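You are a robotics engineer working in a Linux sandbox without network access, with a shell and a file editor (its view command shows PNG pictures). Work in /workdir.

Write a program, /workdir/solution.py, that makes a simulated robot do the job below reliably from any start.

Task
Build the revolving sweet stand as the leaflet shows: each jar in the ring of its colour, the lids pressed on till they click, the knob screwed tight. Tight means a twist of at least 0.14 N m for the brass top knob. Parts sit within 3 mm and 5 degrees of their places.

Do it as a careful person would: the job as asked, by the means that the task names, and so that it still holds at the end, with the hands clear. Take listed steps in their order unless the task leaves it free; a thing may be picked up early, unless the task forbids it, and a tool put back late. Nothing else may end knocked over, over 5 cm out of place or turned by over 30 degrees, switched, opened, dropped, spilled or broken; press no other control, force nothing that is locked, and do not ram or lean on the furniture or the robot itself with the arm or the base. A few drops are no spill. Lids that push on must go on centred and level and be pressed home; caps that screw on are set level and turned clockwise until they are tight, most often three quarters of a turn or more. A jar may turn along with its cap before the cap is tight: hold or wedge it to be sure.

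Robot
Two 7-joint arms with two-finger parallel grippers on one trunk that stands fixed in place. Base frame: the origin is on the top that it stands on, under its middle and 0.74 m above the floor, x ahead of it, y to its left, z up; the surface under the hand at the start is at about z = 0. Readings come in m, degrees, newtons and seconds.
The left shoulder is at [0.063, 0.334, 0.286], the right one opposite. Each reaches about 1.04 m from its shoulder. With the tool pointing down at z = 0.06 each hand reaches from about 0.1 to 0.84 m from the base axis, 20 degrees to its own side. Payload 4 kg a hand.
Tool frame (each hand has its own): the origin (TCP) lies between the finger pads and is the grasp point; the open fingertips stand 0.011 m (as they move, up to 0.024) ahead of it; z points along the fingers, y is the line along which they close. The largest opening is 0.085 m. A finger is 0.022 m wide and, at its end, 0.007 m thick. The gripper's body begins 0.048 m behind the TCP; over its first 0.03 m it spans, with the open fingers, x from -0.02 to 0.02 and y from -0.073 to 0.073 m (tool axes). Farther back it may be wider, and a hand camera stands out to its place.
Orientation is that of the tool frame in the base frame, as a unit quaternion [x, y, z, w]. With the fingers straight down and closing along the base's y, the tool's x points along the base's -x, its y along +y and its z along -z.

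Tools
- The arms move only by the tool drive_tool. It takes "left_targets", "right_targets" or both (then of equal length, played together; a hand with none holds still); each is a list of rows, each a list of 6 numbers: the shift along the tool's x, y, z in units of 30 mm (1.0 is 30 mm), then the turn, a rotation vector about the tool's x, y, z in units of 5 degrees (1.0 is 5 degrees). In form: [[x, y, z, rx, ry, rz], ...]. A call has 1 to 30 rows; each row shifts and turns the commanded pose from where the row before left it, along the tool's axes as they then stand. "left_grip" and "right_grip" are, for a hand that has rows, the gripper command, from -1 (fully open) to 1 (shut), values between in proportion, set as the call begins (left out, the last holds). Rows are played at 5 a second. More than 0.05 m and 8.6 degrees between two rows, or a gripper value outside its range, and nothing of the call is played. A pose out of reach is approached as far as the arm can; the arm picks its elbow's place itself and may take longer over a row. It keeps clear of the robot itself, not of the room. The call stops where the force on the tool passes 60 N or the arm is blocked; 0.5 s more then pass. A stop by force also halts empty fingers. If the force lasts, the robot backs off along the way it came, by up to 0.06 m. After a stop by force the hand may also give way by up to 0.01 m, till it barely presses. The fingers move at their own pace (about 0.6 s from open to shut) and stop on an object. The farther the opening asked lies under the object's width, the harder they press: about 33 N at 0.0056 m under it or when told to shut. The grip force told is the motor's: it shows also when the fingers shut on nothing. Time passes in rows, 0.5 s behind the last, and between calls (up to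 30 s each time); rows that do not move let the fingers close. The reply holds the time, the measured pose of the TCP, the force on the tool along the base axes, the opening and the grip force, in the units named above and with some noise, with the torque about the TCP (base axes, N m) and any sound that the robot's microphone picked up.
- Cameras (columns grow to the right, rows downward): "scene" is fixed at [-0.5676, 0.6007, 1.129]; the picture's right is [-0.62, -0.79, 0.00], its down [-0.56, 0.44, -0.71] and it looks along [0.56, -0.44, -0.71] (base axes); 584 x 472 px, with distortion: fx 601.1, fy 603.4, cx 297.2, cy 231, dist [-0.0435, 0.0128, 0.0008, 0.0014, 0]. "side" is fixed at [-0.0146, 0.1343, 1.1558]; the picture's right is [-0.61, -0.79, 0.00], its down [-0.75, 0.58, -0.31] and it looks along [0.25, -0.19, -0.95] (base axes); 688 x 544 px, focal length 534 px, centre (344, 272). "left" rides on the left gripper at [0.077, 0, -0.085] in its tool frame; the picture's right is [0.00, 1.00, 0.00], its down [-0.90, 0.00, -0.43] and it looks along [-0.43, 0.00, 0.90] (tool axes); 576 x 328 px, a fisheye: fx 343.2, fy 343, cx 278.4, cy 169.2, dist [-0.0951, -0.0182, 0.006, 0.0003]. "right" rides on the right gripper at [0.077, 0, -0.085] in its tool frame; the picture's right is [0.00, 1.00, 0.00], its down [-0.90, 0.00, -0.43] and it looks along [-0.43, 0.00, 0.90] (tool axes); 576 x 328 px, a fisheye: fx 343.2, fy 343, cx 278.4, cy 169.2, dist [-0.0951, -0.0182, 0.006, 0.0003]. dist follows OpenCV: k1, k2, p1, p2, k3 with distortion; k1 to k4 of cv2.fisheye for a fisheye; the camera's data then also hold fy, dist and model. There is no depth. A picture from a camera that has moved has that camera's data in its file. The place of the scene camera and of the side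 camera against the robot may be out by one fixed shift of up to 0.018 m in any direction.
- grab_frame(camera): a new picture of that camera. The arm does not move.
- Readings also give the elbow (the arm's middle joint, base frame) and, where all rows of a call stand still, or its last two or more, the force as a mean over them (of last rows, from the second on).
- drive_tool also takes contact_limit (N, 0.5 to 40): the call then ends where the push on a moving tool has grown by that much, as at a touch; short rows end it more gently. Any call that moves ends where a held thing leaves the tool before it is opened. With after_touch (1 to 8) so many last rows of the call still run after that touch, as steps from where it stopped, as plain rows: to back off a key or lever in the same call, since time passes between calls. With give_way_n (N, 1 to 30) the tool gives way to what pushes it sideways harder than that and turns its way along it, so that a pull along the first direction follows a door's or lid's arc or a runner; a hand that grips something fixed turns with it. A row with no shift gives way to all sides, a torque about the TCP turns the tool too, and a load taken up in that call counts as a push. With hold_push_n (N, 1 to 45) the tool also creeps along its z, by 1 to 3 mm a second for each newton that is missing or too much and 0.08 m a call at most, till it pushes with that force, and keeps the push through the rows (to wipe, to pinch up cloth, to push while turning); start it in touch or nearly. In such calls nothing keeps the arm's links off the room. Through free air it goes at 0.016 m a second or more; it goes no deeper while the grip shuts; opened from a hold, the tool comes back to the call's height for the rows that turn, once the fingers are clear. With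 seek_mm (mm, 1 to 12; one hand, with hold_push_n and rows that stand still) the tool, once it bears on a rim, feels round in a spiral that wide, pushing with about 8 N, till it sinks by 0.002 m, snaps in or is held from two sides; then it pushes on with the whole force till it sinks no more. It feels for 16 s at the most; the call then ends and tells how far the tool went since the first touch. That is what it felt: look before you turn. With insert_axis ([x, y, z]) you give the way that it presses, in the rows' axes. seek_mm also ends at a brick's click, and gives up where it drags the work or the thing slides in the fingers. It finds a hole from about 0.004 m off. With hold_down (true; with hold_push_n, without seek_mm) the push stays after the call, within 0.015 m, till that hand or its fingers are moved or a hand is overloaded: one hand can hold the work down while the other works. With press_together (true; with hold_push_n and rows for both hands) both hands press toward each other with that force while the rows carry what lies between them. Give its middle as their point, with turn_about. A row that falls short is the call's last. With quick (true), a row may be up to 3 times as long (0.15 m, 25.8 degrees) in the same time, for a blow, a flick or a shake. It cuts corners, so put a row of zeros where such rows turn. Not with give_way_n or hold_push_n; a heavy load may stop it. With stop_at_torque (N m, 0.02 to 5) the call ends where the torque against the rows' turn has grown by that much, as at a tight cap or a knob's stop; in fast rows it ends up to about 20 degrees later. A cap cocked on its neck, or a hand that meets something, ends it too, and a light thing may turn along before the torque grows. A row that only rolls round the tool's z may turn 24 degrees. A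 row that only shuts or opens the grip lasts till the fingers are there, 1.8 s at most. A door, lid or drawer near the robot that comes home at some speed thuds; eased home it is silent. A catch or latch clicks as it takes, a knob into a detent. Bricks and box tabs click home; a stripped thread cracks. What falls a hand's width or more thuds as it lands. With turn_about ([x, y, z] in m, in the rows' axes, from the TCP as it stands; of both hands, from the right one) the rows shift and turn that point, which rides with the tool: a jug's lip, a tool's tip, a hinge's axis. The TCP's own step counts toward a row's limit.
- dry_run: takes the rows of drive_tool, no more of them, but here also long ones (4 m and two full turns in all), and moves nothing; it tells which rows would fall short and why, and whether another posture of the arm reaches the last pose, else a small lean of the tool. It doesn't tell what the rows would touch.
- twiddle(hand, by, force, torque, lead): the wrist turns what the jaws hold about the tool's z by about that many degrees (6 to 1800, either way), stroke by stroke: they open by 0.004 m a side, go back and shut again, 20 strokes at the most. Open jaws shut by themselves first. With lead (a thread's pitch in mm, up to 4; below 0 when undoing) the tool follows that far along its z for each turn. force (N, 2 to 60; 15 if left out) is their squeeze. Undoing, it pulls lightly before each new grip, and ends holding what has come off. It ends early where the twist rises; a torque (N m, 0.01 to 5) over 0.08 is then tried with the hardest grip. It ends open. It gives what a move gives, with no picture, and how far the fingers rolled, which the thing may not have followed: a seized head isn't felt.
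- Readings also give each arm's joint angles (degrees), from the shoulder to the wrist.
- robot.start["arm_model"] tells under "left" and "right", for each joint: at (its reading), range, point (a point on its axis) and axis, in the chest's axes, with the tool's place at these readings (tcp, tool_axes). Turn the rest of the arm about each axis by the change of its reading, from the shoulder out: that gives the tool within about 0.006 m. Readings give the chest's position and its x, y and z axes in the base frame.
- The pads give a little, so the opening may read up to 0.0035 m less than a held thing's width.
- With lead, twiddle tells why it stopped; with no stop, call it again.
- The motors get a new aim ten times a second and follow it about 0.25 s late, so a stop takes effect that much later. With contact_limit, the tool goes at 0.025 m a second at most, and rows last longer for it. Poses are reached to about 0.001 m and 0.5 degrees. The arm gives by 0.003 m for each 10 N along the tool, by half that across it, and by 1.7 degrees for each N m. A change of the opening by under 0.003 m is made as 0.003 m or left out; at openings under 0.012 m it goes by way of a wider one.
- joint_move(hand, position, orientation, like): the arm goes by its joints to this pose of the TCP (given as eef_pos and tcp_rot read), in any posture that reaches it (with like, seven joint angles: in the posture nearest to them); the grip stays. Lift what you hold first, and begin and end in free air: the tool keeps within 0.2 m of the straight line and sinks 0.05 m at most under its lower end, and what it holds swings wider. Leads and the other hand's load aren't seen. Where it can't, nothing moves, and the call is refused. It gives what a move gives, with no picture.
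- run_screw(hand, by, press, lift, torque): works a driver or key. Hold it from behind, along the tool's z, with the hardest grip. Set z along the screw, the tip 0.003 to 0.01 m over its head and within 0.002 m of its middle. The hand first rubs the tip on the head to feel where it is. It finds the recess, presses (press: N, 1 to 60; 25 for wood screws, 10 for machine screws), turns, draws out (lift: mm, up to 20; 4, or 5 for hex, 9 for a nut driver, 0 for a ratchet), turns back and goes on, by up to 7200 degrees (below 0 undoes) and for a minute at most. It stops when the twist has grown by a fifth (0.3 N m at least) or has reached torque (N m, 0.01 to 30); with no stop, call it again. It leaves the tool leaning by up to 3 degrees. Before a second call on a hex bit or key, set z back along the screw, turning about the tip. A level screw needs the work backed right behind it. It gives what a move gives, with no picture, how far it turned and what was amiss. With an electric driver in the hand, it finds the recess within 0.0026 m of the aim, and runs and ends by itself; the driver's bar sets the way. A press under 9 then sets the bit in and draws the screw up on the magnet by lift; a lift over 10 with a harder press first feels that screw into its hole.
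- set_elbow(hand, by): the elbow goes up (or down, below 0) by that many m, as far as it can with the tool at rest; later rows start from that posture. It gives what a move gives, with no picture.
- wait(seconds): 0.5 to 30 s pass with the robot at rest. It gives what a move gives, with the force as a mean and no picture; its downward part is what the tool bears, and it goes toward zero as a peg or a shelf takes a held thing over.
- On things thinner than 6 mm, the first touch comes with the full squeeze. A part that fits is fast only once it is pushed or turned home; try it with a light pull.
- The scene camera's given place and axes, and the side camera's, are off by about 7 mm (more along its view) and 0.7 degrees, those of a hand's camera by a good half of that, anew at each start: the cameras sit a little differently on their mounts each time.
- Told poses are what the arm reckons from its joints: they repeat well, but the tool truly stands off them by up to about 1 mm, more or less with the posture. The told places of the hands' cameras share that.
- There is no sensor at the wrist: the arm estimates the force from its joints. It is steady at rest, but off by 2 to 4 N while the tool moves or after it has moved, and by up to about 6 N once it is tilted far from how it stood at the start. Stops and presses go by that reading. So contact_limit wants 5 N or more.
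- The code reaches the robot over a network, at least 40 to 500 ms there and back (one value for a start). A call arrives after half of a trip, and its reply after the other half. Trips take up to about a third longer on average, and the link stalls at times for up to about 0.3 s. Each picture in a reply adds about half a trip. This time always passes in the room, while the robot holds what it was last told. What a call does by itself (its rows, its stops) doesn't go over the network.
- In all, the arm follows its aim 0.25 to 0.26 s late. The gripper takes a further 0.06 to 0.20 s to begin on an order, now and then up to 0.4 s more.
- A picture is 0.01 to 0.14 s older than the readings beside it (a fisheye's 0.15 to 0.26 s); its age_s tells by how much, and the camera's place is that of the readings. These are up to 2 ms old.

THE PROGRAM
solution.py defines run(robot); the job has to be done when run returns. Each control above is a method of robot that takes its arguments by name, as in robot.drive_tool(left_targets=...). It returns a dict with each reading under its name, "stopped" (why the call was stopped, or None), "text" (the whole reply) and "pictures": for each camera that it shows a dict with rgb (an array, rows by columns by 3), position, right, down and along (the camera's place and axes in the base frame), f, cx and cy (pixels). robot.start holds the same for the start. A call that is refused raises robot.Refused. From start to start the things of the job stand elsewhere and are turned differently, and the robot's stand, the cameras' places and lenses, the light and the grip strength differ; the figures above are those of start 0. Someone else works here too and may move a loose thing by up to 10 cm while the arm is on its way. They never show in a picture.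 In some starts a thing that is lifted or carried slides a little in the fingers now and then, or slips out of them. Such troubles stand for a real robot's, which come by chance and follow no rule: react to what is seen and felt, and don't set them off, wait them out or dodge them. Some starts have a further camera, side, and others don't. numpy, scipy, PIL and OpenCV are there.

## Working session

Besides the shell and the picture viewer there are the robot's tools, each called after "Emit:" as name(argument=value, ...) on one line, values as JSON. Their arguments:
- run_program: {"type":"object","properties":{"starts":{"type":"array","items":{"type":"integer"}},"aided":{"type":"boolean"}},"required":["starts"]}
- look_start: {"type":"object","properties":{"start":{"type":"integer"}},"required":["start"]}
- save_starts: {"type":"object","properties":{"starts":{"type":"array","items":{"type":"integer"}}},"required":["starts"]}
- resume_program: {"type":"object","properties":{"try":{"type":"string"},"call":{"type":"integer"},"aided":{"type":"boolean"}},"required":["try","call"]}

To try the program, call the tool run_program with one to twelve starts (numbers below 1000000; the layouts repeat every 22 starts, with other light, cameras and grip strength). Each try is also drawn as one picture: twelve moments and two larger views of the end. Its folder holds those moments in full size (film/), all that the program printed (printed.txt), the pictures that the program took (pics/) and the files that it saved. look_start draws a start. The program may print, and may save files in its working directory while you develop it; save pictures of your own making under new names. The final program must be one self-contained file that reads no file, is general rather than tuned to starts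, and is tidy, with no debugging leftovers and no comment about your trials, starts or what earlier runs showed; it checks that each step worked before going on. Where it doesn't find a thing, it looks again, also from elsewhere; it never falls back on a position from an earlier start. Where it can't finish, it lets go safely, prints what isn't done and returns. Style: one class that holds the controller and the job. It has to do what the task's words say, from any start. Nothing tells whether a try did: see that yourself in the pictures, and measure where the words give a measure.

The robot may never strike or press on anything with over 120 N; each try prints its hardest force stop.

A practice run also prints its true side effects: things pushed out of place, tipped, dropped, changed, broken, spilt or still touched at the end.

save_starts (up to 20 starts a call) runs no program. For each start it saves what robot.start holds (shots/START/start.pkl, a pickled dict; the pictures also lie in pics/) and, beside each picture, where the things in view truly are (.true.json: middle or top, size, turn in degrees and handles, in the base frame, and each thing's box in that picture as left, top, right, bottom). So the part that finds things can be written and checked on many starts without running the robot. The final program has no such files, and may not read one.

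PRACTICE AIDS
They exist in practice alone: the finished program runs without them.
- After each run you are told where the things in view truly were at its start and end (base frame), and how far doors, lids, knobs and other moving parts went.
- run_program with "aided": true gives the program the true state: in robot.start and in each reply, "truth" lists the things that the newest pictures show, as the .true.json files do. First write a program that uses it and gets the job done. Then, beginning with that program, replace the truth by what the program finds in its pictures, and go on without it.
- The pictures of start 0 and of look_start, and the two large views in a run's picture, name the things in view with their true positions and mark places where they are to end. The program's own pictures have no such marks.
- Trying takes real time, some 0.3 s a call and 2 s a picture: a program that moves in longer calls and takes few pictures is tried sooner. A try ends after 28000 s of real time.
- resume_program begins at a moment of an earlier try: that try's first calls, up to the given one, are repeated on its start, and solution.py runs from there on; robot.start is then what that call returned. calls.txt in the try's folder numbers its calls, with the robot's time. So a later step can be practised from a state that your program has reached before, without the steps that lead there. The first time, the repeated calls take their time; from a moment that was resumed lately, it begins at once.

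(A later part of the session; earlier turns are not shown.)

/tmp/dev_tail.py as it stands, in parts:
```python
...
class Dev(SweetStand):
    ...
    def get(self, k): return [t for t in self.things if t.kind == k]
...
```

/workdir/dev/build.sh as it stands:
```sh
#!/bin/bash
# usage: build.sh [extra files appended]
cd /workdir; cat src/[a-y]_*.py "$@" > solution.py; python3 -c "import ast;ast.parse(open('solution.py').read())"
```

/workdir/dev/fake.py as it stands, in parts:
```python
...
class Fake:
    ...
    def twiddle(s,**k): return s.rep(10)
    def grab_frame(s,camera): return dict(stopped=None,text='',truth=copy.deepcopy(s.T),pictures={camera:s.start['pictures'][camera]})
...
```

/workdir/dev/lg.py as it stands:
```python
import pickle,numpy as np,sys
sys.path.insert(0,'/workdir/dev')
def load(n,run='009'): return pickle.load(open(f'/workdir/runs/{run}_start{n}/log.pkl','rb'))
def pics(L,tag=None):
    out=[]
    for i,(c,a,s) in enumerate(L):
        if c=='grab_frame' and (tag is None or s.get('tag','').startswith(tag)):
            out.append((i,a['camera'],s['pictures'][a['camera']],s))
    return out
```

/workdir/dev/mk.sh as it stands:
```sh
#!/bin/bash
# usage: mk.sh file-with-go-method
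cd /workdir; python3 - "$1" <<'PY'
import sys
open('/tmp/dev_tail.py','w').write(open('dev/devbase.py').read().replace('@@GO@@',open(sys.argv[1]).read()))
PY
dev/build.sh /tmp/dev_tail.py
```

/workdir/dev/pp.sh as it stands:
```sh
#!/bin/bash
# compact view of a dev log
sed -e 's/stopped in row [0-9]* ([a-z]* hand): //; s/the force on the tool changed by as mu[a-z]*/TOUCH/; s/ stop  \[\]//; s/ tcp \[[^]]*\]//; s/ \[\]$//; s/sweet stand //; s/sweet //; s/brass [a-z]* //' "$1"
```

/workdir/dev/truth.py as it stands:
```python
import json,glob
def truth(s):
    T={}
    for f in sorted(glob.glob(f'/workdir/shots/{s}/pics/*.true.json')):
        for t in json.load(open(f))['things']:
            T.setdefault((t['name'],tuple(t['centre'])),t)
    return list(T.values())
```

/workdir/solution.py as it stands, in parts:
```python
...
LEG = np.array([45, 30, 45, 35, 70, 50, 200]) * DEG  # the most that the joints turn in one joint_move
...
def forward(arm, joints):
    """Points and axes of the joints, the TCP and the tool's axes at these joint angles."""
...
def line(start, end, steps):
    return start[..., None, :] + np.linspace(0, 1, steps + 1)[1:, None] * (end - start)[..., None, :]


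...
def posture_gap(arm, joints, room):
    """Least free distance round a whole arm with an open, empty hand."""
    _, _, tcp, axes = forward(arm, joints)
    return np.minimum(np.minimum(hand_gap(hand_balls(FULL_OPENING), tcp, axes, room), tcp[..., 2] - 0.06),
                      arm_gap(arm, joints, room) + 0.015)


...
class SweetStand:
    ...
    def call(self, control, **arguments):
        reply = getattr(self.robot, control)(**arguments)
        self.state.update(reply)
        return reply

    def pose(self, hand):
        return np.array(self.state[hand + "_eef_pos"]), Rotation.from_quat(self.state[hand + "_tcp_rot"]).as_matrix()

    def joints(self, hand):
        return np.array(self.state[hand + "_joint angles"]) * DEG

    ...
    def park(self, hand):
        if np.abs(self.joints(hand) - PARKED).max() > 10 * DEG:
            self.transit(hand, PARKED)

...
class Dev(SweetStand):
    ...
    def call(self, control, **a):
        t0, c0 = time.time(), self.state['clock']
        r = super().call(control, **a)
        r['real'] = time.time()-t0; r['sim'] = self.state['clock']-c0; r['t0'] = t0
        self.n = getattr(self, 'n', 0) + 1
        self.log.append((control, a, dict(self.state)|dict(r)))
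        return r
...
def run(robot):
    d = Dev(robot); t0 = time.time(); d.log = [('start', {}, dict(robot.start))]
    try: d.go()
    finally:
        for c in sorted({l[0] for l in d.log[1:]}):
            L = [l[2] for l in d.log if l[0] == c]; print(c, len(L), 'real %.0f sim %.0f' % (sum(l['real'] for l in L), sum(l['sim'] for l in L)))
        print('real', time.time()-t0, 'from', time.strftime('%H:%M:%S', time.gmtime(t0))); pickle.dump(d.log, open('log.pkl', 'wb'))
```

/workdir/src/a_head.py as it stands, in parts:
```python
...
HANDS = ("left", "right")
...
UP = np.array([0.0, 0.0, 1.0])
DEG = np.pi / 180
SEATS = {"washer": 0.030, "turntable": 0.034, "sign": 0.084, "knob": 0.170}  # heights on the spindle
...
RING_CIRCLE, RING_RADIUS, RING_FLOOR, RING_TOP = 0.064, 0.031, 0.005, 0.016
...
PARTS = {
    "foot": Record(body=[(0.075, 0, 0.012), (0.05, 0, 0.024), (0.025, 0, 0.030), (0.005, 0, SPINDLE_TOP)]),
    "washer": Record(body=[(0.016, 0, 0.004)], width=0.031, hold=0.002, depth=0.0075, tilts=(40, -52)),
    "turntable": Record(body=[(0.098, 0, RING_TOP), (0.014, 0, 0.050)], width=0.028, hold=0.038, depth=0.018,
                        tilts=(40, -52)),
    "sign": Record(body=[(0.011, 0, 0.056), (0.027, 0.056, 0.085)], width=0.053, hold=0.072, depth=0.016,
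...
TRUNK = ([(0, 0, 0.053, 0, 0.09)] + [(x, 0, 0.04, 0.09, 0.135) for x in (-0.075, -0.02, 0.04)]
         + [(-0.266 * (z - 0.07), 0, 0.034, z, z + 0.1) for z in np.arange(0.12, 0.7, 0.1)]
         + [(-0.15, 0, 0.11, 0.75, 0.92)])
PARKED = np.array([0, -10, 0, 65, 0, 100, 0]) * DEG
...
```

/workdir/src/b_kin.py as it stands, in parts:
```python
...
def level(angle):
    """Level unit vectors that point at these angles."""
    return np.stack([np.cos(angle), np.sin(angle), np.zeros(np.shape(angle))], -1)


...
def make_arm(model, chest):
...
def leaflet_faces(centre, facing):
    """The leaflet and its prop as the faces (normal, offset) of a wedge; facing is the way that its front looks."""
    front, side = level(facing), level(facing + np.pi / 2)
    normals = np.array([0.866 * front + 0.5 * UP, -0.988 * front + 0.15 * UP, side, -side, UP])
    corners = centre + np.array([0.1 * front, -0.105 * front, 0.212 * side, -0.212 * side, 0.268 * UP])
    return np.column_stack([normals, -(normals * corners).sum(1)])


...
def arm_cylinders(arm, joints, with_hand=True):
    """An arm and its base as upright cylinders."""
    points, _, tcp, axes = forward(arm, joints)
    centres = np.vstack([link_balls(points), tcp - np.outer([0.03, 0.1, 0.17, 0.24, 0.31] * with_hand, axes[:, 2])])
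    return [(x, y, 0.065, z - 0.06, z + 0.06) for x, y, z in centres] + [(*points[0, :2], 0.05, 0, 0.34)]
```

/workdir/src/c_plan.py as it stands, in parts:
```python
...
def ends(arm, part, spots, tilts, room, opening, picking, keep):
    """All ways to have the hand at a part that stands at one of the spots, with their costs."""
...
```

```bash
cd /workdir; cat > dev/ring.py <<'E'
from pv import *
from truth import truth
def world(s):
    th=[]
    for t in truth(s):
        n=t['name'];at=np.r_[t['centre'][:2],t['foot_top_z'][0]];yaw=t['yaw']*DEG
        if 'leaflet' in n: leaf=(np.r_[at[:2],0],yaw-np.pi/2);continue
        if 'board' in n: continue
        th.append(Record(kind=n.split()[-1],at=at,yaw=yaw,colour=n.split()[0]))
    n=level(np.round(leaf[1]/(np.pi/2))*np.pi/2)
    return th,[leaflet_faces(*leaf),np.array([[*n,-(leaf[0]@n)+.11]])]
def room(arms,h,th,sol):
    c=list(TRUNK)+[(*arms[h].shoulder[:2],.05,0,.33)]+arm_cylinders(arms[HANDS[h=='left']],PARKED)
    for t in th: c+=[(*t.at[:2],r,t.at[2]+a,t.at[2]+b) for r,a,b in PARTS[t.kind].body]
    return Record(cylinders=np.array(c),solids=sol)
if __name__=='__main__':
  for s in map(int,sys.argv[1:]):
    d=pickle.load(open(f'/workdir/shots/{s}/start.pkl','rb'));arms={h:make_arm(d['arm_model'][h],np.array(d['chest position'])) for h in HANDS}
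    th,sol=world(s);F=[t for t in th if t.kind=='foot'][0];base=[F]+[Record(kind=k,at=F.at+UP*SEATS[k]) for k in('turntable','sign','knob')]
    for k in('jar','lid'):
        o=''
        for a in np.arange(24)*15*DEG:
            R=[F.at+RING_CIRCLE*level(a+i*np.pi/2) for i in range(4)]
            T=base+[Record(kind='jar',at=r+UP*.039) for r in R[k=='jar':]]+([Record(kind='lid',at=r+UP*.113) for r in R[1:]] if k=='lid' else [])
            best=(99,'-',0)
            for h in HANDS:
                e=ends(arms[h],PARTS[k],(R[0]+UP*(.039 if k=='jar' else .114))[None],PARTS[k].tilts,room(arms,h,T,sol),PARTS[k].width+.01,False,1)
                if len(e.cost):
                    c=e.cost+.8*abs(e.tilt);i=c.argmin();best=min(best,(c[i],h[0],e.tilt[i]/DEG))
            o+=' %s%d'%(best[1],min(9,best[0]+.5))+(' ' if k=='jar' else '%d'%(abs(best[2])/15+.5))
        print('%2d'%s,k,'%.2f %5.2f'%tuple(F.at[:2]),o)
E
cd dev; export OMP_NUM_THREADS=1; (python3 ring.py 0 1 2 3 4 5 6 7 8 9 10 > /tmp/a.txt &  python3 ring.py 11 12 13 14 15 16 17 18 19 20 21 > /tmp/b.txt; wait); cat /tmp/a.txt /tmp/b.txt
```

```text
 0 jar 0.33 -0.04  l0  l0  l0  l0  l0  l0  r0  r0  r0  r0  r0  l0  l0  l0  l0  l0  l0  l0  l0  l0  l0  l0  l0  l0 
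 0 lid 0.33 -0.04  l10 l10 l10 l10 l10 l10 l10 l10 l10 l10 l10 l10 l10 l10 l10 l10 l10 l10 l10 l10 l10 l10 l10 l10
 1 jar 0.35 -0.05  l0  l0  l0  l0  l0  l0  l0  r0  r0  r0  r0  l0  l0  l0  l0  l0  l0  l0  l0  l0  l0  l0  l0  l0 
 1 lid 0.35 -0.05  l10 l10 l10 l10 l10 l10 l10 l10 l10 l10 l10 l10 l10 l10 l10 l10 l10 l10 l10 l10 l10 l10 l10 l10
 2 jar 0.26  0.01  l0  l0  l0  l0  l0  l0  r0  r0  r0  r0  r0  r0  l0  l0  l0  l0  l0  l0  l0  l0  l0  l0  l0  l0 
 2 lid 0.26  0.01  l10 l10 l10 l10 l10 l10 l10 l10 l10 l10 l10 l10 l10 l10 l10 l10 l10 l10 l10 l10 l10 l10 l10 l10
 3 jar 0.19 -0.14  l0  l0  l0  l0  l0  r0  r0  r0  r0  l0  l0  l0  l0  l0  l0  l1  l1  l1  l0  l0  l0  r0  l0  l0 
 3 lid 0.19 -0.14  l10 l10 l10 l10 l10 l10 l10 l10 l10 l10 l10 l10 l10 l10 l10 l10 l10 l10 l10 l10 l10 l10 l10 l10
 4 jar 0.26  0.07  l0  l0  l0  l0  l0  r0  r0  r0  r0  r0  r0  r0  r0  l0  l0  l0  l0  l0  l0  l0  l0  l0  l0  l0 
 4 lid 0.26  0.07  l10 l10 l10 l10 l10 l10 l10 l10 r10 r10 l10 l10 l10 l10 l10 l10 l10 l10 l10 l10 l10 l10 l10 l10
 5 jar 0.60  0.10  l1  l0  l0  l0  l0  l0  l0  l0  l0  l0  r0  r0  l0  l0  l0  l0  l0  l0  l0  r0  r0  r0  r1  l1 
 5 lid 0.60  0.10  l10 l10 l10 l10 l10 l10 l10 l10 l10 l10 l10 l10 l10 l10 l10 l10 l10 l10 l10 l10 l10 l10 l10 l10
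 6 jar 0.31 -0.20  l0  l0  l0  l0  l0  l0  l0  r0  r0  l0  l0  l0  l0  l0  l0  l0  l0  l1  r0  r0  r0  r0  r0  r0 
 6 lid 0.31 -0.20  l10 l10 l10 l10 l10 l10 l10 l10 l10 l10 l10 l10 l10 l10 l10 l11 l11 l11 r10 r10 r10 r10 r10 r10
 7 jar 0.46  0.19  l0  l0  l0  l0  l0  l0  l0  l0  l0  l0  l0  r0  r0  r0  l0  l0  l0  l0  l0  l0  l0  l0  l0  l0 
 7 lid 0.46  0.19  l10 l10 l10 l10 l10 l10 l10 l10 l10 l10 l10 l10 l10 l10 l10 l10 l10 l10 l10 l10 l10 l10 l10 l10
 8 jar 0.21  0.16  l0  l0  l0  l0  r1  r0  r0  r0  r1  r1  r1  r0  r0  r0  r0  r0  l0  l0  l0  l0  l0  l0  l0  l0 
 8 lid 0.21  0.16  l10 r10 r10 r10 r10 r10 r10 r10 r10 r10 r10 r10 r10 r10 r10 r10 r10 l10 l10 l10 l10 l10 l10 l10
 9 jar 0.25 -0.10  l0  l0  l0  l0  l0  l0  r0  r0  r0  r0  l0  l0  l0  l0  l0  l0  l0  l0  l0  l0  r0  l0  l0  l0 
 9 lid 0.25 -0.10  l10 l10 l10 l10 l10 l10 l10 l10 l10 l10 l10 l10 l10 l10 l10 l10 l10 l10 l10 l10 l10 l10 l10 l10
10 jar 0.29 -0.03  l0  l0  l0  l0  l0  l0  r0  r0  r0  r0  r0  l0  l0  l0  l0  l0  l0  l0  l0  l0  l0  l0  l0  l0 
10 lid 0.29 -0.03  l10 l10 l10 l10 l10 l10 l10 l10 l10 l10 l10 l10 l10 l10 l10 l10 l10 l10 l10 l10 l10 l10 l10 l10
11 jar 0.33  0.01  l0  l0  l0  l0  l0  l0  r0  r0  r0  r0  r0  r0  l0  l0  l0  l0  l0  l0  l0  l0  l0  l0  l0  l0 
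11 lid 0.33  0.01  l10 l10 l10 l10 l10 l10 l10 l10 l10 l10 l10 l10 l10 l10 l10 l10 l10 l10 l10 l10 l10 l10 l10 l10
12 jar 0.15  0.13  l0  r0  r0  r0  r0  r0  r0  r1  r1  r1  r0  r0  r0  r0  r1  l1  l0  l0  l0  l0  l0  l0  l0  l0 
12 lid 0.15  0.13  r10 r10 r10 r10 r10 r10 r10 r10 r10 r10 r10 r10 r10 r10 r10 r10 r10 l10 l10 l10 l10 l10 l10 r10
13 jar 0.27  0.01  l0  l0  l0  l0  l0  l0  r0  r0  r0  r0  r0  r0  l0  l0  l0  l0  l0  l0  l0  l0  l0  l0  l0  l0 
13 lid 0.27  0.01  l10 l10 l10 l10 l10 l10 l10 l10 l10 l10 l10 l10 l10 l10 l10 l10 l10 l10 l10 l10 l10 l10 l10 l10
14 jar 0.30  0.00  l0  l0  l0  l0  l0  l0  r0  r0  r0  r0  r0  r0  l0  l0  l0  l0  l0  l0  l0  l0  l0  l0  l0  l0 
14 lid 0.30  0.00  l10 l10 l10 l10 l10 l10 l10 l10 l10 l10 l10 l10 l10 l10 l10 l10 l10 l10 l10 l10 l10 l10 l10 l10
15 jar 0.39 -0.04  l0  l0  l0  l0  l0  l0  l0  r0  r0  r0  r0  l0  l0  l0  l0  l0  l0  l0  l0  l0  l0  l0  l0  l0 
15 lid 0.39 -0.04  l10 l10 l10 l10 l10 l10 l10 l10 l10 l10 l10 l10 l10 l10 l10 l10 l10 l10 l10 l10 l10 l10 l10 l10
16 jar 0.28  0.12  l0  l0  l0  l0  l0  l0  r1  r0  r0  r0  r0  r0  r0  r0  r0  l0  l0  l0  l0  l0  l0  l0  l0  l0 
16 lid 0.28  0.12  l10 l10 l10 l10 l10 l10 r10 r10 r10 r10 r10 r10 r10 l10 l10 l10 l10 l10 l10 l10 l10 l10 l10 l10
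17 jar 0.31 -0.01  l0  l0  l0  l0  l0  l0  r0  r0  r0  r0  r0  r0  l0  l0  l0  l0  l0  l0  l0  l0  l0  l0  l0  l0 
17 lid 0.31 -0.01  l10 l10 l10 l10 l10 l10 l10 l10 l10 l10 l10 l10 l10 l10 l10 l10 l10 l10 l10 l10 l10 l10 l10 l10
18 jar 0.17 -0.11  l0  l0  l0  l0  l0  r0  r0  r0  r0  r1  l1  l1  l0  l0  l0  l0  l1  l0  l0  l0  l0  l0  l0  l0 
18 lid 0.17 -0.11  l10 l10 l10 l10 l10 l10 l10 l10 l10 l10 l10 l10 l10 l10 l10 l10 l10 l10 l10 l10 l10 l10 l10 l10
19 jar 0.25 -0.14  l0  l0  l0  l0  l0  l0  r0  r0  r0  r0  l0  l0  l0  l0  l0  l0  l0  l0  l0  l1  r0  r0  r0  l0 
19 lid 0.25 -0.14  l10 l10 l10 l10 l10 l10 l10 l10 l10 l10 l10 l10 l10 l10 l10 l10 l10 l10 l10 l10 l10 l10 l10 l10
20 jar 0.36  0.10  l0  l0  l0  l0  l0  l0  l0  l0  r0  r0  r0  r0  r0  l0  l0  l0  l0  l0  l0  l0  l0  l0  l0  l0 
20 lid 0.36  0.10  l10 l10 l10 l10 l10 l10 l10 l10 l10 l10 l10 l10 l10 l10 l10 l10 l10 l10 l10 l10 l10 l10 l10 l10
21 jar 0.31 -0.09  l0  l0  l0  l0  l0  l0  r0  r0  r0  r0  r0  l0  l0  l0  l0  l0  l0  l0  r0  r0  r0  l0  l0  l0 
21 lid 0.31 -0.09  l10 l10 l10 l10 l10 l10 l10 l10 l10 l10 l10 l10 l10 l10 l10 l10 l10 l10 l10 l10 l10 l10 l10 l10
```

```bash
cd /workdir; cat > dev/go_jm.py <<'E'
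    def go(self):
        import json
        T0 = list(self.state['truth']); key = int(self.state['left_eef_pos'][0]*1e4); rng = np.random.default_rng(key)
        for c in ('scene',): T0 += self.call('grab_frame', camera=c)['truth']
        self.load(T0)
        for h in sorted(HANDS, key=lambda h: abs(self.pose(h)[0][1])): self.park(h)
        h = HANDS[key % 2]; arm = self.arms[h]; room = self.room(h); out = []
        lo, hi = np.array([-60, -30, -30, 20, -120, -100, -150])*DEG, np.array([60, 60, 30, 130, 120, 110, 150])*DEG
        while len(out) < 45:
            q0 = self.joints(h); q = rng.uniform(lo, hi)
            if len(out) % 3: q = q0+(q-q0)/max(1, (np.abs(q-q0)/LEG).max())
            route = line(q0, q, 30); g = posture_gap(arm, route, room)
            if g.min() < min(.04, g[0]-.002): continue
            _, _, tcp, axes = forward(arm, q)
            if axes[2, 2] > .6: continue
            c0 = self.state['clock']
            try:
                self.call('joint_move', hand=h, position=tcp.tolist(), like=(q/DEG).tolist(), orientation=Rotation.from_matrix(axes).as_quat().tolist()); why = ''
            except self.robot.Refused as e: why = str(e)
            out.append((h, q0, q, self.joints(h), why, self.state['clock']-c0, self.state['stopped'], g.min()))
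            pickle.dump(out, open('jm.pkl', 'wb'))
        self.log = self.log[:2]
E
dev/mk.sh dev/go_jm.py; python3 - <<'E'
import re
s=open('/workdir/solution.py').read()
s=s.replace("""        for c in sorted({l[0] for l in d.log[1:]}):""","""        for c in ():""").replace("print('real', time.time()-t0, 'from', time.strftime('%H:%M:%S', time.gmtime(t0))); ","")
open('/workdir/solution.py','w').write(s)
E
```

```text
(no output)
```

Emit:
run_program(starts=[0,5,6,7], aided=true)

```text
start 0: the program ran to its end; ended at 238 s after 49 calls; force stops 0; side effects: none; picture: runs/010_start0/film.png
truly, at the start (base frame, m): sweet stand foot middle [0.326, -0.042, 0.091], turned -103.0 degrees; brass thrust washer middle [0.222, 0.337, 0.02], turned -91.0 degrees; sweet stand turntable middle [0.309, 0.164, 0.025], turned -90.0 degrees; red sweet jar middle [0.318, -0.527, 0.041], turned -75.0 degrees; green sweet jar middle [0.175, -0.12, 0.041], turned -162.0 degrees; yellow sweet jar middle [0.371, -0.211, 0.041], turned 153.0 degrees; brown sweet jar middle [0.245, -0.402, 0.041], turned -70.0 degrees; sweet stand sign middle [0.362, 0.467, 0.043], turned 138.0 degrees; sweet jar lid middle [0.242, -0.287, 0.014], turned -40.0 degrees; sweet jar lid middle [0.037, -0.23, 0.014], turned 34.0 degrees; sweet jar lid middle [0.09, -0.442, 0.014], turned 166.0 degrees; sweet jar lid middle [0.369, -0.32, 0.014], turned 76.0 degrees; brass top knob middle [0.172, 0.472, 0.011], turned -44.0 degrees; sweet stand leaflet middle [0.578, -0.096, 0.133], turned -88.0 degrees
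truly, at the end (base frame, m): sweet stand foot middle [0.326, -0.042, 0.091], turned -103.0 degrees; brass thrust washer middle [0.222, 0.337, 0.02], turned -91.0 degrees; sweet stand turntable middle [0.309, 0.164, 0.025], turned -90.0 degrees; red sweet jar middle [0.318, -0.527, 0.041], turned -75.0 degrees; green sweet jar middle [0.175, -0.12, 0.041], turned -162.0 degrees; yellow sweet jar middle [0.371, -0.211, 0.041], turned 153.0 degrees; brown sweet jar middle [0.245, -0.402, 0.041], turned -70.0 degrees; sweet stand sign middle [0.362, 0.467, 0.043], turned 138.0 degrees; sweet jar lid middle [0.242, -0.287, 0.014], turned -40.0 degrees; sweet jar lid middle [0.037, -0.23, 0.014], turned 34.0 degrees; sweet jar lid middle [0.09, -0.442, 0.014], turned 166.0 degrees; sweet jar lid middle [0.369, -0.32, 0.014], turned 76.0 degrees; brass top knob middle [0.172, 0.472, 0.011], turned -44.0 degrees

start 5: the program ran to its end; ended at 254 s after 50 calls; force stops 0; side effects: none; picture: runs/010_start5/film.png
truly, at the start (base frame, m): sweet stand foot middle [0.601, 0.096, 0.091], turned 59.0 degrees; brass thrust washer middle [0.21, -0.065, 0.02], turned 0.0 degrees; sweet stand turntable middle [0.366, 0.036, 0.025], turned -1.0 degrees; red sweet jar middle [0.502, -0.158, 0.041], turned -99.0 degrees; green sweet jar middle [0.876, -0.149, 0.041], turned 133.0 degrees; yellow sweet jar middle [0.77, 0.07, 0.041], turned -79.0 degrees; brown sweet jar middle [0.644, -0.099, 0.041], turned 129.0 degrees; sweet stand sign middle [0.219, 0.244, 0.043], turned 45.0 degrees; sweet jar lid middle [0.391, -0.154, 0.014], turned 33.0 degrees; sweet jar lid middle [0.665, -0.189, 0.014], turned -161.0 degrees; sweet jar lid middle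 [0.761, -0.132, 0.014], turned 132.0 degrees; sweet jar lid middle [0.849, 0.271, 0.014], turned -34.0 degrees; brass top knob middle [0.135, -0.072, 0.011], turned 10.0 degrees; sweet stand leaflet middle [0.533, 0.338, 0.133], turned 0.0 degrees; peg board middle [0.21, 0.01, 0.023], turned 0.0 degrees
truly, at the end (base frame, m): sweet stand foot middle [0.601, 0.096, 0.091], turned 59.0 degrees; brass thrust washer middle [0.21, -0.065, 0.02], turned 0.0 degrees; sweet stand turntable middle [0.366, 0.036, 0.025], turned -1.0 degrees; red sweet jar middle [0.502, -0.158, 0.041], turned -99.0 degrees; green sweet jar middle [0.876, -0.149, 0.041], turned 133.0 degrees; yellow sweet jar middle [0.77, 0.07, 0.041], turned -79.0 degrees; brown sweet jar middle [0.644, -0.099, 0.041], turned 129.0 degrees; sweet stand sign middle [0.219, 0.244, 0.043], turned 45.0 degrees; sweet jar lid middle [0.391, -0.154, 0.014], turned 33.0 degrees; sweet jar lid middle [0.665, -0.189, 0.014], turned -161.0 degrees; sweet jar lid middle [0.761, -0.132, 0.014], turned 132.0 degrees; sweet jar lid middle [0.849, 0.271, 0.014], turned -34.0 degrees; brass top knob middle [0.135, -0.072, 0.011], turned 10.0 degrees

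start 6: the program ran to its end; ended at 227 s after 50 calls; force stops 0; side effects: none; picture: runs/010_start6/film.png
truly, at the start (base frame, m): sweet stand foot middle [0.307, -0.195, 0.091], turned -89.0 degrees; brass thrust washer middle [0.148, 0.212, 0.02], turned -76.0 degrees; sweet stand turntable middle [0.277, 0.013, 0.025], turned -101.0 degrees; red sweet jar middle [0.152, -0.233, 0.041], turned -174.0 degrees; green sweet jar middle [0.306, -0.631, 0.041], turned -107.0 degrees; yellow sweet jar middle [0.458, -0.234, 0.041], turned 138.0 degrees; brown sweet jar middle [0.461, -0.352, 0.041], turned 99.0 degrees; sweet stand sign middle [0.306, 0.283, 0.053], turned 87.0 degrees; sweet jar lid middle [0.076, -0.578, 0.014], turned 33.0 degrees; sweet jar lid middle [0.232, -0.409, 0.014], turned 121.0 degrees; sweet jar lid middle [0.218, -0.521, 0.014], turned -93.0 degrees; sweet jar lid middle [0.572, -0.418, 0.014], turned 62.0 degrees; brass top knob middle [0.475, 0.176, 0.011], turned 139.0 degrees; sweet stand leaflet middle [0.638, -0.134, 0.133], turned -91.0 degrees
truly, at the end (base frame, m): sweet stand foot middle [0.307, -0.195, 0.091], turned -89.0 degrees; brass thrust washer middle [0.148, 0.212, 0.02], turned -76.0 degrees; sweet stand turntable middle [0.277, 0.013, 0.025], turned -101.0 degrees; red sweet jar middle [0.152, -0.233, 0.041], turned -174.0 degrees; green sweet jar middle [0.306, -0.631, 0.041], turned -107.0 degrees; yellow sweet jar middle [0.458, -0.234, 0.041], turned 138.0 degrees; brown sweet jar middle [0.461, -0.352, 0.041], turned 99.0 degrees; sweet stand sign middle [0.306, 0.283, 0.053], turned 87.0 degrees; sweet jar lid middle [0.076, -0.578, 0.014], turned 33.0 degrees; sweet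 jar lid middle [0.232, -0.409, 0.014], turned 121.0 degrees; sweet jar lid middle [0.218, -0.521, 0.014], turned -93.0 degrees; sweet jar lid middle [0.572, -0.418, 0.014], turned 62.0 degrees; brass top knob middle [0.475, 0.176, 0.011], turned 139.0 degrees

start 7: the program ran to its end; ended at 228 s after 51 calls; force stops 0; side effects: none; picture: runs/010_start7/film.png
truly, at the start (base frame, m): sweet stand foot middle [0.46, 0.192, 0.091], turned 104.0 degrees; brass thrust washer middle [0.888, 0.185, 0.02], turned -160.0 degrees; sweet stand turntable middle [0.687, -0.045, 0.025], turned 177.0 degrees; red sweet jar middle [0.429, -0.01, 0.041], turned -162.0 degrees; green sweet jar middle [0.073, -0.094, 0.041], turned -63.0 degrees; yellow sweet jar middle [0.103, 0.093, 0.041], turned -45.0 degrees; brown sweet jar middle [0.23, -0.289, 0.041], turned 28.0 degrees; sweet stand sign middle [0.861, -0.187, 0.043], turned -63.0 degrees; sweet jar lid middle [0.272, -0.163, 0.014], turned -9.0 degrees; sweet jar lid middle [0.246, -0.024, 0.014], turned 16.0 degrees; sweet jar lid middle [0.236, 0.057, 0.014], turned 169.0 degrees; sweet jar lid middle [0.475, -0.097, 0.014], turned -171.0 degrees; brass top knob middle [0.627, 0.104, 0.011], turned 61.0 degrees; sweet stand leaflet middle [0.537, -0.321, 0.133], turned -178.0 degrees
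truly, at the end (base frame, m): sweet stand foot middle [0.46, 0.192, 0.091], turned 104.0 degrees; brass thrust washer middle [0.888, 0.185, 0.02], turned -160.0 degrees; sweet stand turntable middle [0.687, -0.045, 0.025], turned 177.0 degrees; red sweet jar middle [0.429, -0.01, 0.041], turned -162.0 degrees; green sweet jar middle [0.073, -0.094, 0.041], turned -63.0 degrees; yellow sweet jar middle [0.103, 0.093, 0.041], turned -45.0 degrees; brown sweet jar middle [0.23, -0.289, 0.041], turned 28.0 degrees; sweet stand sign middle [0.861, -0.187, 0.043], turned -63.0 degrees; sweet jar lid middle [0.272, -0.163, 0.014], turned -9.0 degrees; sweet jar lid middle [0.246, -0.024, 0.014], turned 16.0 degrees; sweet jar lid middle [0.236, 0.057, 0.014], turned 169.0 degrees; sweet jar lid middle [0.475, -0.097, 0.014], turned -171.0 degrees; brass top knob middle [0.627, 0.104, 0.011], turned 61.0 degrees
```

```bash
cd /workdir/dev; cat > t6.py <<'E'
from pv import *
for n in (0,5,6,7):
    s0=load(n,'010')[0][2];arms={h:make_arm(s0['arm_model'][h],np.array(s0['chest position'])) for h in HANDS}
    O=pickle.load(open(f'/workdir/runs/010_start{n}/jm.pkl','rb'));ok=[]
    for h,q0,q,q1,why,dt,st,g in O:
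        _,_,t,a=forward(arms[h],line(q0,q,20));t0=forward(arms[h],q0)[2]
        dev=np.linalg.norm(t-line(t0,t[-1],20),axis=1).max();sink=min(t0[2],t[-1,2])-t[:,2].min()
        r=(np.abs(q-q0).max()/DEG,dev,sink,a[-1,2,2],np.abs(q1-q).max()/DEG,dt)
        if why or st or r[4]>25: print(n,h[0],(q0/DEG).round().astype(int),(q/DEG).round().astype(int),t[-1],'dev %.2f sink %.2f tz %.2f off %.0f dt %.1f'%r[1:],why[:30],st)
        else: ok.append(r)
    ok=np.array(ok);print(n,'ok',len(ok),'max',ok.max(0),'tz>0',(ok[:,3]>0).sum(),'extra time',np.percentile(ok[:,5]-ok[:,0]/20,[0,50,90,100]))
E
OMP_NUM_THREADS=1 python3 t6.py
```

```text
0 r [-48  -4   9  74   6  38  75] [-31  15  -8  88 -98  98  13] [ 0.53 -0.21  0.68] dev 0.21 sink 0.15 tz 0.20 off 104 dt 0.0 it found no way there; nothing None
0 r [-35  -9  -4  72  68  63 -86] [-35   8   0  67  52  13 -51] [ 0.57 -0.76  0.82] dev 0.02 sink 0.00 tz 0.11 off 50 dt 0.0 it found no way there; nothing None
0 ok 43 max [244.99   0.26   0.01   0.51  12.4   13.2 ] tz>0 11 extra time [0.75 0.95 1.1  1.7 ]
5 r [-33  22 -19  88 -84 -29 -57] [ 12  37 -23  80 -31 -43 -57] [ 0.84 -0.06  0.53] dev 0.08 sink -0.00 tz 0.12 off 52 dt 0.0 it found no way there; nothing None
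5 ok 44 max [257.31   0.27   0.04   0.54  12.25  13.8 ] tz>0 18 extra time [0.64 0.93 1.25 1.69]
6 r [ 30   9 -13  61 -16  80  50] [  5 -26   7 111  -6  -9 -14] [ 0.49 -0.37  0.76] dev 0.12 sink -0.01 tz 0.23 off 89 dt 0.0 it found no way there; nothing None
6 r [  2 -11  -1  78 -16  27 -94] [  41    8   -2   87  -31  -23 -122] [0.58 0.08 0.76] dev 0.04 sink 0.00 tz 0.26 off 50 dt 0.0 it found no way there; nothing None
6 r [ -32   -2    4   50  -54   85 -119] [  43    5  -12  101  118   69 -133] [ 0.55 -0.08  0.71] dev 0.29 sink 0.17 tz 0.31 off 172 dt 0.0 it found no way there; nothing None
6 r [ -32   -2    4   50  -54   85 -119] [-34  -7  -3  83 -55  35 -37] [ 0.59 -0.47  0.74] dev 0.03 sink 0.00 tz -0.13 off 83 dt 0.0 it found no way there; nothing None
6 r [35  7 10 37 -7 68 54] [-44  -8   7  69 -60   0  70] [ 0.37 -0.72  1.  ] dev 0.16 sink -0.01 tz 0.48 off 78 dt 0.0 it found no way there; nothing None
6 ok 40 max [224.09   0.29   0.08   0.59  20.42  12.2 ] tz>0 10 extra time [0.54 0.9  1.11 1.66]
7 l [ 13  11  -1  74 -23  49  54] [-55  22   8  89  71 -75  91] [0.58 0.69 0.61] dev 0.27 sink -0.00 tz 0.15 off 124 dt 0.0 it found no way there; nothing None
7 l [ -1   4 -13  88 -22   3 -58] [-37  40  22  36 -83 -87 -64] [0.24 0.9  0.8 ] dev 0.28 sink -0.03 tz 0.37 off 90 dt 0.0 it found no way there; nothing None
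7 l [ -1   4 -13  88 -22   3 -58] [  9   1 -17  96  48  -2 -81] [0.62 0.06 0.63] dev 0.01 sink 0.00 tz -0.11 off 41 dt 4.2  None
7 ok 42 max [176.28   0.47   0.04   0.57  15.4   12.3 ] tz>0 17 extra time [0.62 0.83 1.59 4.24]
```

```bash
cd /workdir; dev/pp.sh runs/009_start0/printed.txt | sed -n '36,62p' | cut -c1-330; python3 - <<'E'
import sys;sys.path.insert(0,'dev')
from lg import *
L=load(0)
for c,a,s in L:
    if c=='twiddle': t=s['text']
print([l for l in t.split('\n') if not l.startswith(('left','right','chest'))], [k for k in s if not k.startswith(('left','right'))])
for c,a,s in L:
    if a.get('seek_mm'): print([l for l in s['text'].split('\n') if not l.startswith(('left','right','chest'))]);break
E
```

```text
80 down -0.004 z 0.0001 true [0.35 0.2  0.  ] 0 t 142.7 F [0.7, 1.4, 1.5] M [-0.26, -0.07, 0.42] op 0.0275 32.9 stop TOUCH
   END knob [0.35 0.2  0.  ] 0
== 83 knob right tilt 0 head 135 turn -15 cost 1.27
91 gripped t 163.8 F [0.4, -0.6, 1.6] M [0.12, 0.01, 0.06] op 0.0268 32.6
93 lifted t 166.9 F [-0.1, -0.6, -0.4] M [0.19, -0.06, 0.03] op 0.0268 33.0
   in hand [ 0.3    -0.5     0.5022] tilt 0
   offset [-0. -0.  0.]
96 down 0.165 z 0.1775 true [ 0.326 -0.042  0.178] 0 t 171.6 F [0.8, -0.1, 3.0] M [0.09, -0.07, 0.03] op 0.0268 32.4 stop TOUCH
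97 twiddle z 0.1767 true [ 0.326 -0.042  0.176] 0 t 206.4 F [0.0, 0.6, 2.4] M [0.0, -0.22, -0.11] op 0.0412 0.1 stop  ['fingers rolled: 360.0', 'strokes: 4']
   yaws (-134.0, -103.0) -133.0 -103.0 None
98 twiddle z 0.1752 true [ 0.326 -0.042  0.175] 0 t 240.2 F [-0.7, 0.8, 0.6] M [-0.12, -0.16, 0.02] op 0.0412 0.1 stop  ['fingers rolled: 360.0', 'strokes: 4']
   yaws (-133.0, -103.0) -132.0 -103.0 None
99 twiddle z 0.1740 true [ 0.326 -0.042  0.174] 0 t 274.1 F [-0.2, 0.0, 0.7] M [0.04, -0.16, 0.02] op 0.0412 0.1 stop  ['fingers rolled: 360.0', 'strokes: 4']
   yaws (-132.0, -103.0) -132.0 -103.0 None
100 twiddle z 0.1727 true [ 0.326 -0.042  0.173] 0 t 308.2 F [0.0, -0.2, 0.3] M [-0.03, -0.16, 0.05] op 0.0412 0.1 stop  ['fingers rolled: 360.0', 'strokes: 4']
   yaws (-132.0, -103.0) -132.0 -103.0 None
101 twiddle z 0.1716 true [ 0.326 -0.042  0.171] 0 t 342.5 F [0.8, -0.4, 0.0] M [-0.01, -0.02, 0.05] op 0.0412 0.0 stop  ['fingers rolled: 360.0', 'strokes: 4']
   yaws (-132.0, -103.0) -131.0 -103.0 None
102 twiddle z 0.1710 true [ 0.326 -0.042  0.17 ] 0 t 384.1 F [-0.9, -0.3, 1.9] M [0.14, -0.25, -0.17] op 0.0409 0.0 stop the twist at the wrist rose to the torque asked for ['fingers rolled: 327.0', 'strokes: 5']
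   yaws (-131.0, -103.0) -131.0 -103.0 the twist at the wrist rose to the torque asked for
104 final z 0.1710 true [ 0.326 -0.042  0.17 ] 0 t 387.3 F [0.0, 0.3, -0.3] M [-0.03, 0.01, -0.09] op 0.0275 32.6 stop the torque grew by the amount asked; th
   yaws -133.0 -103.0
105 final z 0.1705 true [ 0.326 -0.042  0.17 ] 0 t 388.9 F [-0.2, 0.2, -0.1] M [-0.04, -0.02, -0.28] op 0.0275 32.9 stop the torque grew by the amount asked; th
   yaws -134.0 -103.0
   END knob [ 0.326 -0.042  0.17 ] 0
== 108 red jar right tilt 15 head 60 turn 75 cost 0.33
116 gripped t 407.0 F [-0.4, -3.2, 0.7] M [0.37, -0.08, 0.14] op 0.0527 32.3
['clock: 384.1', 'fingers rolled: 327.0', 'strokes: 5', 'stopped: the twist at the wrist rose to the torque asked for'] ['stopped', 'text', 'clock', 'chest position', 'chest axes', 'truth', 'pictures', 'arm_model', 'taken', 'stopped in row 5 (right hand)', 'stopped in row 5 (left hand)', 'stopped in row 4 (left hand)', 'stopped in row 6 (right hand)', 'fingers rolled', 'strokes', 'heard', 'real', 'sim', 't0', 'tag']
```

```bash
cd /workdir; for n in 1 4 8 11 12 14 21 2 5 6; do echo "-- $n"; dev/pp.sh runs/009_start$n/printed.txt | grep -E -A1 "final" | grep -v "^--" | sed -e 's/ F \[[^]]*\]//; s/true.* t / /; s/op .* stop//' | cut -c1-150 | paste -s -d' ' | cut -c1-420;  dev/pp.sh runs/009_start$n/printed.txt | grep -E "yaws \(" | tail -1 | cut -c1-140; done
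```

```text
-- 1
88 final z 0.1704  382.1 M [0.05, 0.26, -0.07]  the torque grew by the amount asked; the    yaws 172.0 35.0 89 final z 0.1691  384.0 M [0.06, 0.21, 0.03]  the torque grew by the amount asked; the    yaws 172.0 35.0
   yaws (158.0, 35.0) 172.0 35.0 the twist at the wrist rose to the torque asked for
-- 4
105 final z 0.1710  364.1 M [-0.1, -0.01, -0.23]  the torque grew by the amount asked; the    yaws 143.0 85.0 106 final z 0.1705  365.4 M [-0.01, -0.01, 0.21]  the torque grew by the amount asked; the    yaws 143.0 85.0
   yaws (142.0, 85.0) 143.0 85.0 the twist at the wrist rose to the torque asked for
-- 8
103 final z 0.1675  406.9 M [-0.22, 0.37, -0.3]  the torque grew by the amount asked; the    yaws -49.0 -54.0 104 final z 0.1668  408.6 M [-0.24, 0.35, -0.22]  the torque grew by the amount asked; the    yaws -50.0 -54.0
   yaws (-54.0, -54.0) -49.0 -54.0 the twist at the wrist rose to the torque asked for
-- 11
97 final z 0.1717  369.2 M [0.19, -0.06, -0.09]  the torque grew by the amount asked; th    yaws -128.0 119.0 98 final z 0.1710  370.8 M [0.06, -0.28, 0.0]  the torque grew by the amount asked; th    yaws -128.0 119.0
   yaws (-121.0, 119.0) -124.0 119.0 the twist at the wrist rose to the torque asked for
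-- 12
104 final z 0.1666  411.7 M [0.4, -0.38, -0.04]  the torque grew by the amount asked; the    yaws 58.0 -89.0 105 final z 0.1664  413.4 M [0.35, -0.23, 0.08]  the torque grew by the amount asked; the    yaws 58.0 -89.0
   yaws (44.0, -89.0) 59.0 -89.0 the twist at the wrist rose to the torque asked for
-- 14
116 final z 0.1693  412.3 M [-0.2, -0.13, -0.06]  the torque grew by the amount asked; the ['stops so far: 1, the hardest at 60 N']    yaws 102.0 -91.0 117 final z 0.1691  413.8 M [0.0, -0.2, -0.18]  the torque grew by the amount asked; the ['stops so far: 1, the hardest at 60 N']    yaws 101.0 -91.0
   yaws (96.0, -91.0) 104.0 -91.0 the twist at the wrist rose to the torque asked for
-- 21
87 final z 0.1663  322.5 M [-0.02, 0.16, 0.15]  the torque grew by the amount asked; the    yaws 172.0 178.0 88 final z 0.1662  324.1 M [0.01, 0.09, -0.14]  the torque grew by the amount asked; the    yaws 172.0 178.0
   yaws (166.0, 178.0) 172.0 178.0 the twist at the wrist rose to the torque asked for
-- 2
90 final z 0.1693  356.3 M [0.11, 0.26, -0.17]  the torque grew by the amount asked; the    yaws 109.0 78.0 91 final z 0.1691  358.1 M [0.25, 0.33, -0.25]  the torque grew by the amount asked; the    yaws 108.0 78.0
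   yaws (102.0, 78.0) 110.0 78.0 None
-- 5
94 final z 0.1666  378.8 M [-0.1, -0.01, -0.24]  the torque grew by the amount asked; th    yaws 66.0 59.0 95 final z 0.1657  380.4 M [0.07, -0.1, -0.18]  the torque grew by the amount asked; the    yaws 66.0 59.0
   yaws (61.0, 59.0) 66.0 59.0 the twist at the wrist rose to the torque asked for
-- 6
91 final z 0.1681  367.6 M [-0.24, 0.33, 0.05]  the torque grew by the amount asked; the    yaws 99.0 -89.0 92 final z 0.1667  369.3 M [-0.12, 0.27, -0.01]  the torque grew by the amount asked; the    yaws 99.0 -89.0
   yaws (96.0, -89.0) 99.0 -89.0 the twist at the wrist rose to the torque asked for
```

```bash
cd /workdir; grep -n twiddle runs/009_start0/calls.txt | cut -c1-150 | tail -3; python3 - <<'E'
import sys;sys.path.insert(0,'dev')
from lg import *
for n in (2,8):
  for c,a,s in load(n):
    if c=='twiddle': t=s['text']
  print([l for l in t.split('\n') if not l.startswith(('left','right','chest'))])
E
cat > solution.py <<'E'
import numpy as np
def run(robot):
    h='right'
    def tell(tag,r):
        T={t['name'].split()[-1]:t for t in r.get('truth',[])}
        print(tag,[ (k,T[k]['yaw']) for k in('knob','foot') if k in T],r[h+'_eef_pos'][2],r[h+'_wrist_torque'][2],[l[:70] for l in r['text'].split('\n') if not l.startswith(('left','right','chest','clock'))])
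    robot.grab_frame(camera='side')
    tell('first',robot.twiddle(hand=h,by=400,force=15,torque=.05,lead=1.25))
    for tq in (.1,.14,.2,.2,.25,.3,.3,.4,.5,.7,1.0,1.5):
        tell(tq,robot.twiddle(hand=h,by=60,force=15,torque=tq,lead=1.25))
E
```

```text
100:100 308.2 s twiddle
101:101 342.5 s twiddle
102:102 384.1 s twiddle
['clock: 353.0', 'fingers rolled: 360.0', 'strokes: 3']
['clock: 403.8', 'fingers rolled: 324.0', 'strokes: 5', 'stopped: the twist at the wrist rose to the torque asked for']
```

Emit:
resume_program(try="009_start0", call=101, aided=true)

```text
start 0: the program ran to its end; ended at 530 s after 14 calls; force stops 0; side effects: none; picture: runs/011_start0/film.png
truly, at the start (base frame, m): sweet stand foot middle [0.326, -0.042, 0.091], turned -103.0 degrees; brass thrust washer middle [0.222, 0.337, 0.02], turned -91.0 degrees; sweet stand turntable middle [0.309, 0.164, 0.025], turned -90.0 degrees; red sweet jar middle [0.318, -0.527, 0.041], turned -75.0 degrees; green sweet jar middle [0.175, -0.12, 0.041], turned -162.0 degrees; yellow sweet jar middle [0.371, -0.211, 0.041], turned 153.0 degrees; brown sweet jar middle [0.245, -0.402, 0.041], turned -70.0 degrees; sweet stand sign middle [0.362, 0.467, 0.043], turned 138.0 degrees; sweet jar lid middle [0.242, -0.287, 0.014], turned -40.0 degrees; sweet jar lid middle [0.037, -0.23, 0.014], turned 34.0 degrees; sweet jar lid middle [0.09, -0.442, 0.014], turned 166.0 degrees; sweet jar lid middle [0.369, -0.32, 0.014], turned 76.0 degrees; brass top knob middle [0.172, 0.472, 0.011], turned -44.0 degrees; sweet stand leaflet middle [0.578, -0.096, 0.133], turned -88.0 degrees
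truly, at the end (base frame, m): sweet stand foot middle [0.326, -0.042, 0.091], turned -103.0 degrees; brass thrust washer middle [0.326, -0.041, 0.032], turned -112.0 degrees; sweet stand turntable middle [0.326, -0.042, 0.059], turned -107.0 degrees; red sweet jar middle [0.318, -0.527, 0.041], turned -75.0 degrees; green sweet jar middle [0.175, -0.12, 0.041], turned -162.0 degrees; yellow sweet jar middle [0.371, -0.211, 0.041], turned 153.0 degrees; brown sweet jar middle [0.245, -0.402, 0.041], turned -70.0 degrees; sweet stand sign middle [0.325, -0.041, 0.127], turned 67.0 degrees; sweet jar lid middle [0.242, -0.287, 0.014], turned -40.0 degrees; sweet jar lid middle [0.037, -0.23, 0.014], turned 34.0 degrees; sweet jar lid middle [0.09, -0.442, 0.014], turned 166.0 degrees; sweet jar lid middle [0.369, -0.32, 0.014], turned 76.0 degrees; brass top knob middle [0.326, -0.042, 0.181], turned -134.0 degrees; sweet stand leaflet middle [0.578, -0.096, 0.133], turned -88.0 degrees; peg board middle [0.297, 0.335, 0.023], turned -91.0 degrees
first [('knob', -109.0), ('foot', -103.0)] 0.1975 -0.03 ['fingers rolled: 313.0', 'strokes: 5', 'stopped: the twist at the wrist rose to the torque asked for']
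0.1 [('knob', -117.0), ('foot', -103.0)] 0.1974 -0.07 ['fingers rolled: 2.0', 'strokes: 2', 'stopped: the twist at the wrist rose to the torque asked for']
0.14 [('knob', -122.0), ('foot', -103.0)] 0.1973 -0.18 ['fingers rolled: 1.0', 'strokes: 2', 'stopped: the twist at the wrist rose to the torque asked for']
0.2 [('knob', -127.0), ('foot', -103.0)] 0.1973 -0.05 ['fingers rolled: 2.0', 'strokes: 2', 'stopped: the twist at the wrist rose to the torque asked for']
0.2 [('knob', -131.0), ('foot', -103.0)] 0.1972 -0.09 ['fingers rolled: 2.0', 'strokes: 2', 'stopped: the twist at the wrist rose to the torque asked for']
0.25 [('knob', -133.0), ('foot', -103.0)] 0.1973 -0.14 ['fingers rolled: 2.0', 'strokes: 2', 'stopped: the twist at the wrist rose to the torque asked for']
0.3 [('knob', -134.0), ('foot', -103.0)] 0.1973 -0.05 ['fingers rolled: 1.0', 'strokes: 2', 'stopped: the twist at the wrist rose to the torque asked for']
0.3 [('knob', -134.0), ('foot', -103.0)] 0.1973 -0.04 ['fingers rolled: 1.0', 'strokes: 2', 'stopped: the twist at the wrist rose to the torque asked for']
0.4 [('knob', -134.0), ('foot', -103.0)] 0.1972 0.02 ['fingers rolled: 1.0', 'strokes: 2', 'stopped: the twist at the wrist rose to the torque asked for']
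0.5 [('knob', -134.0), ('foot', -103.0)] 0.1969 -0.1 ['fingers rolled: 60.0', 'strokes: 1']
0.7 [('knob', -134.0), ('foot', -103.0)] 0.1975 -0.16 ['fingers rolled: 60.0', 'strokes: 2']
1.0 [('knob', -134.0), ('foot', -103.0)] 0.1973 0.0 ['fingers rolled: 60.0', 'strokes: 1']
1.5 [('knob', -134.0), ('foot', -103.0)] 0.1979 0.0 ['fingers rolled: 60.0', 'strokes: 1']
```

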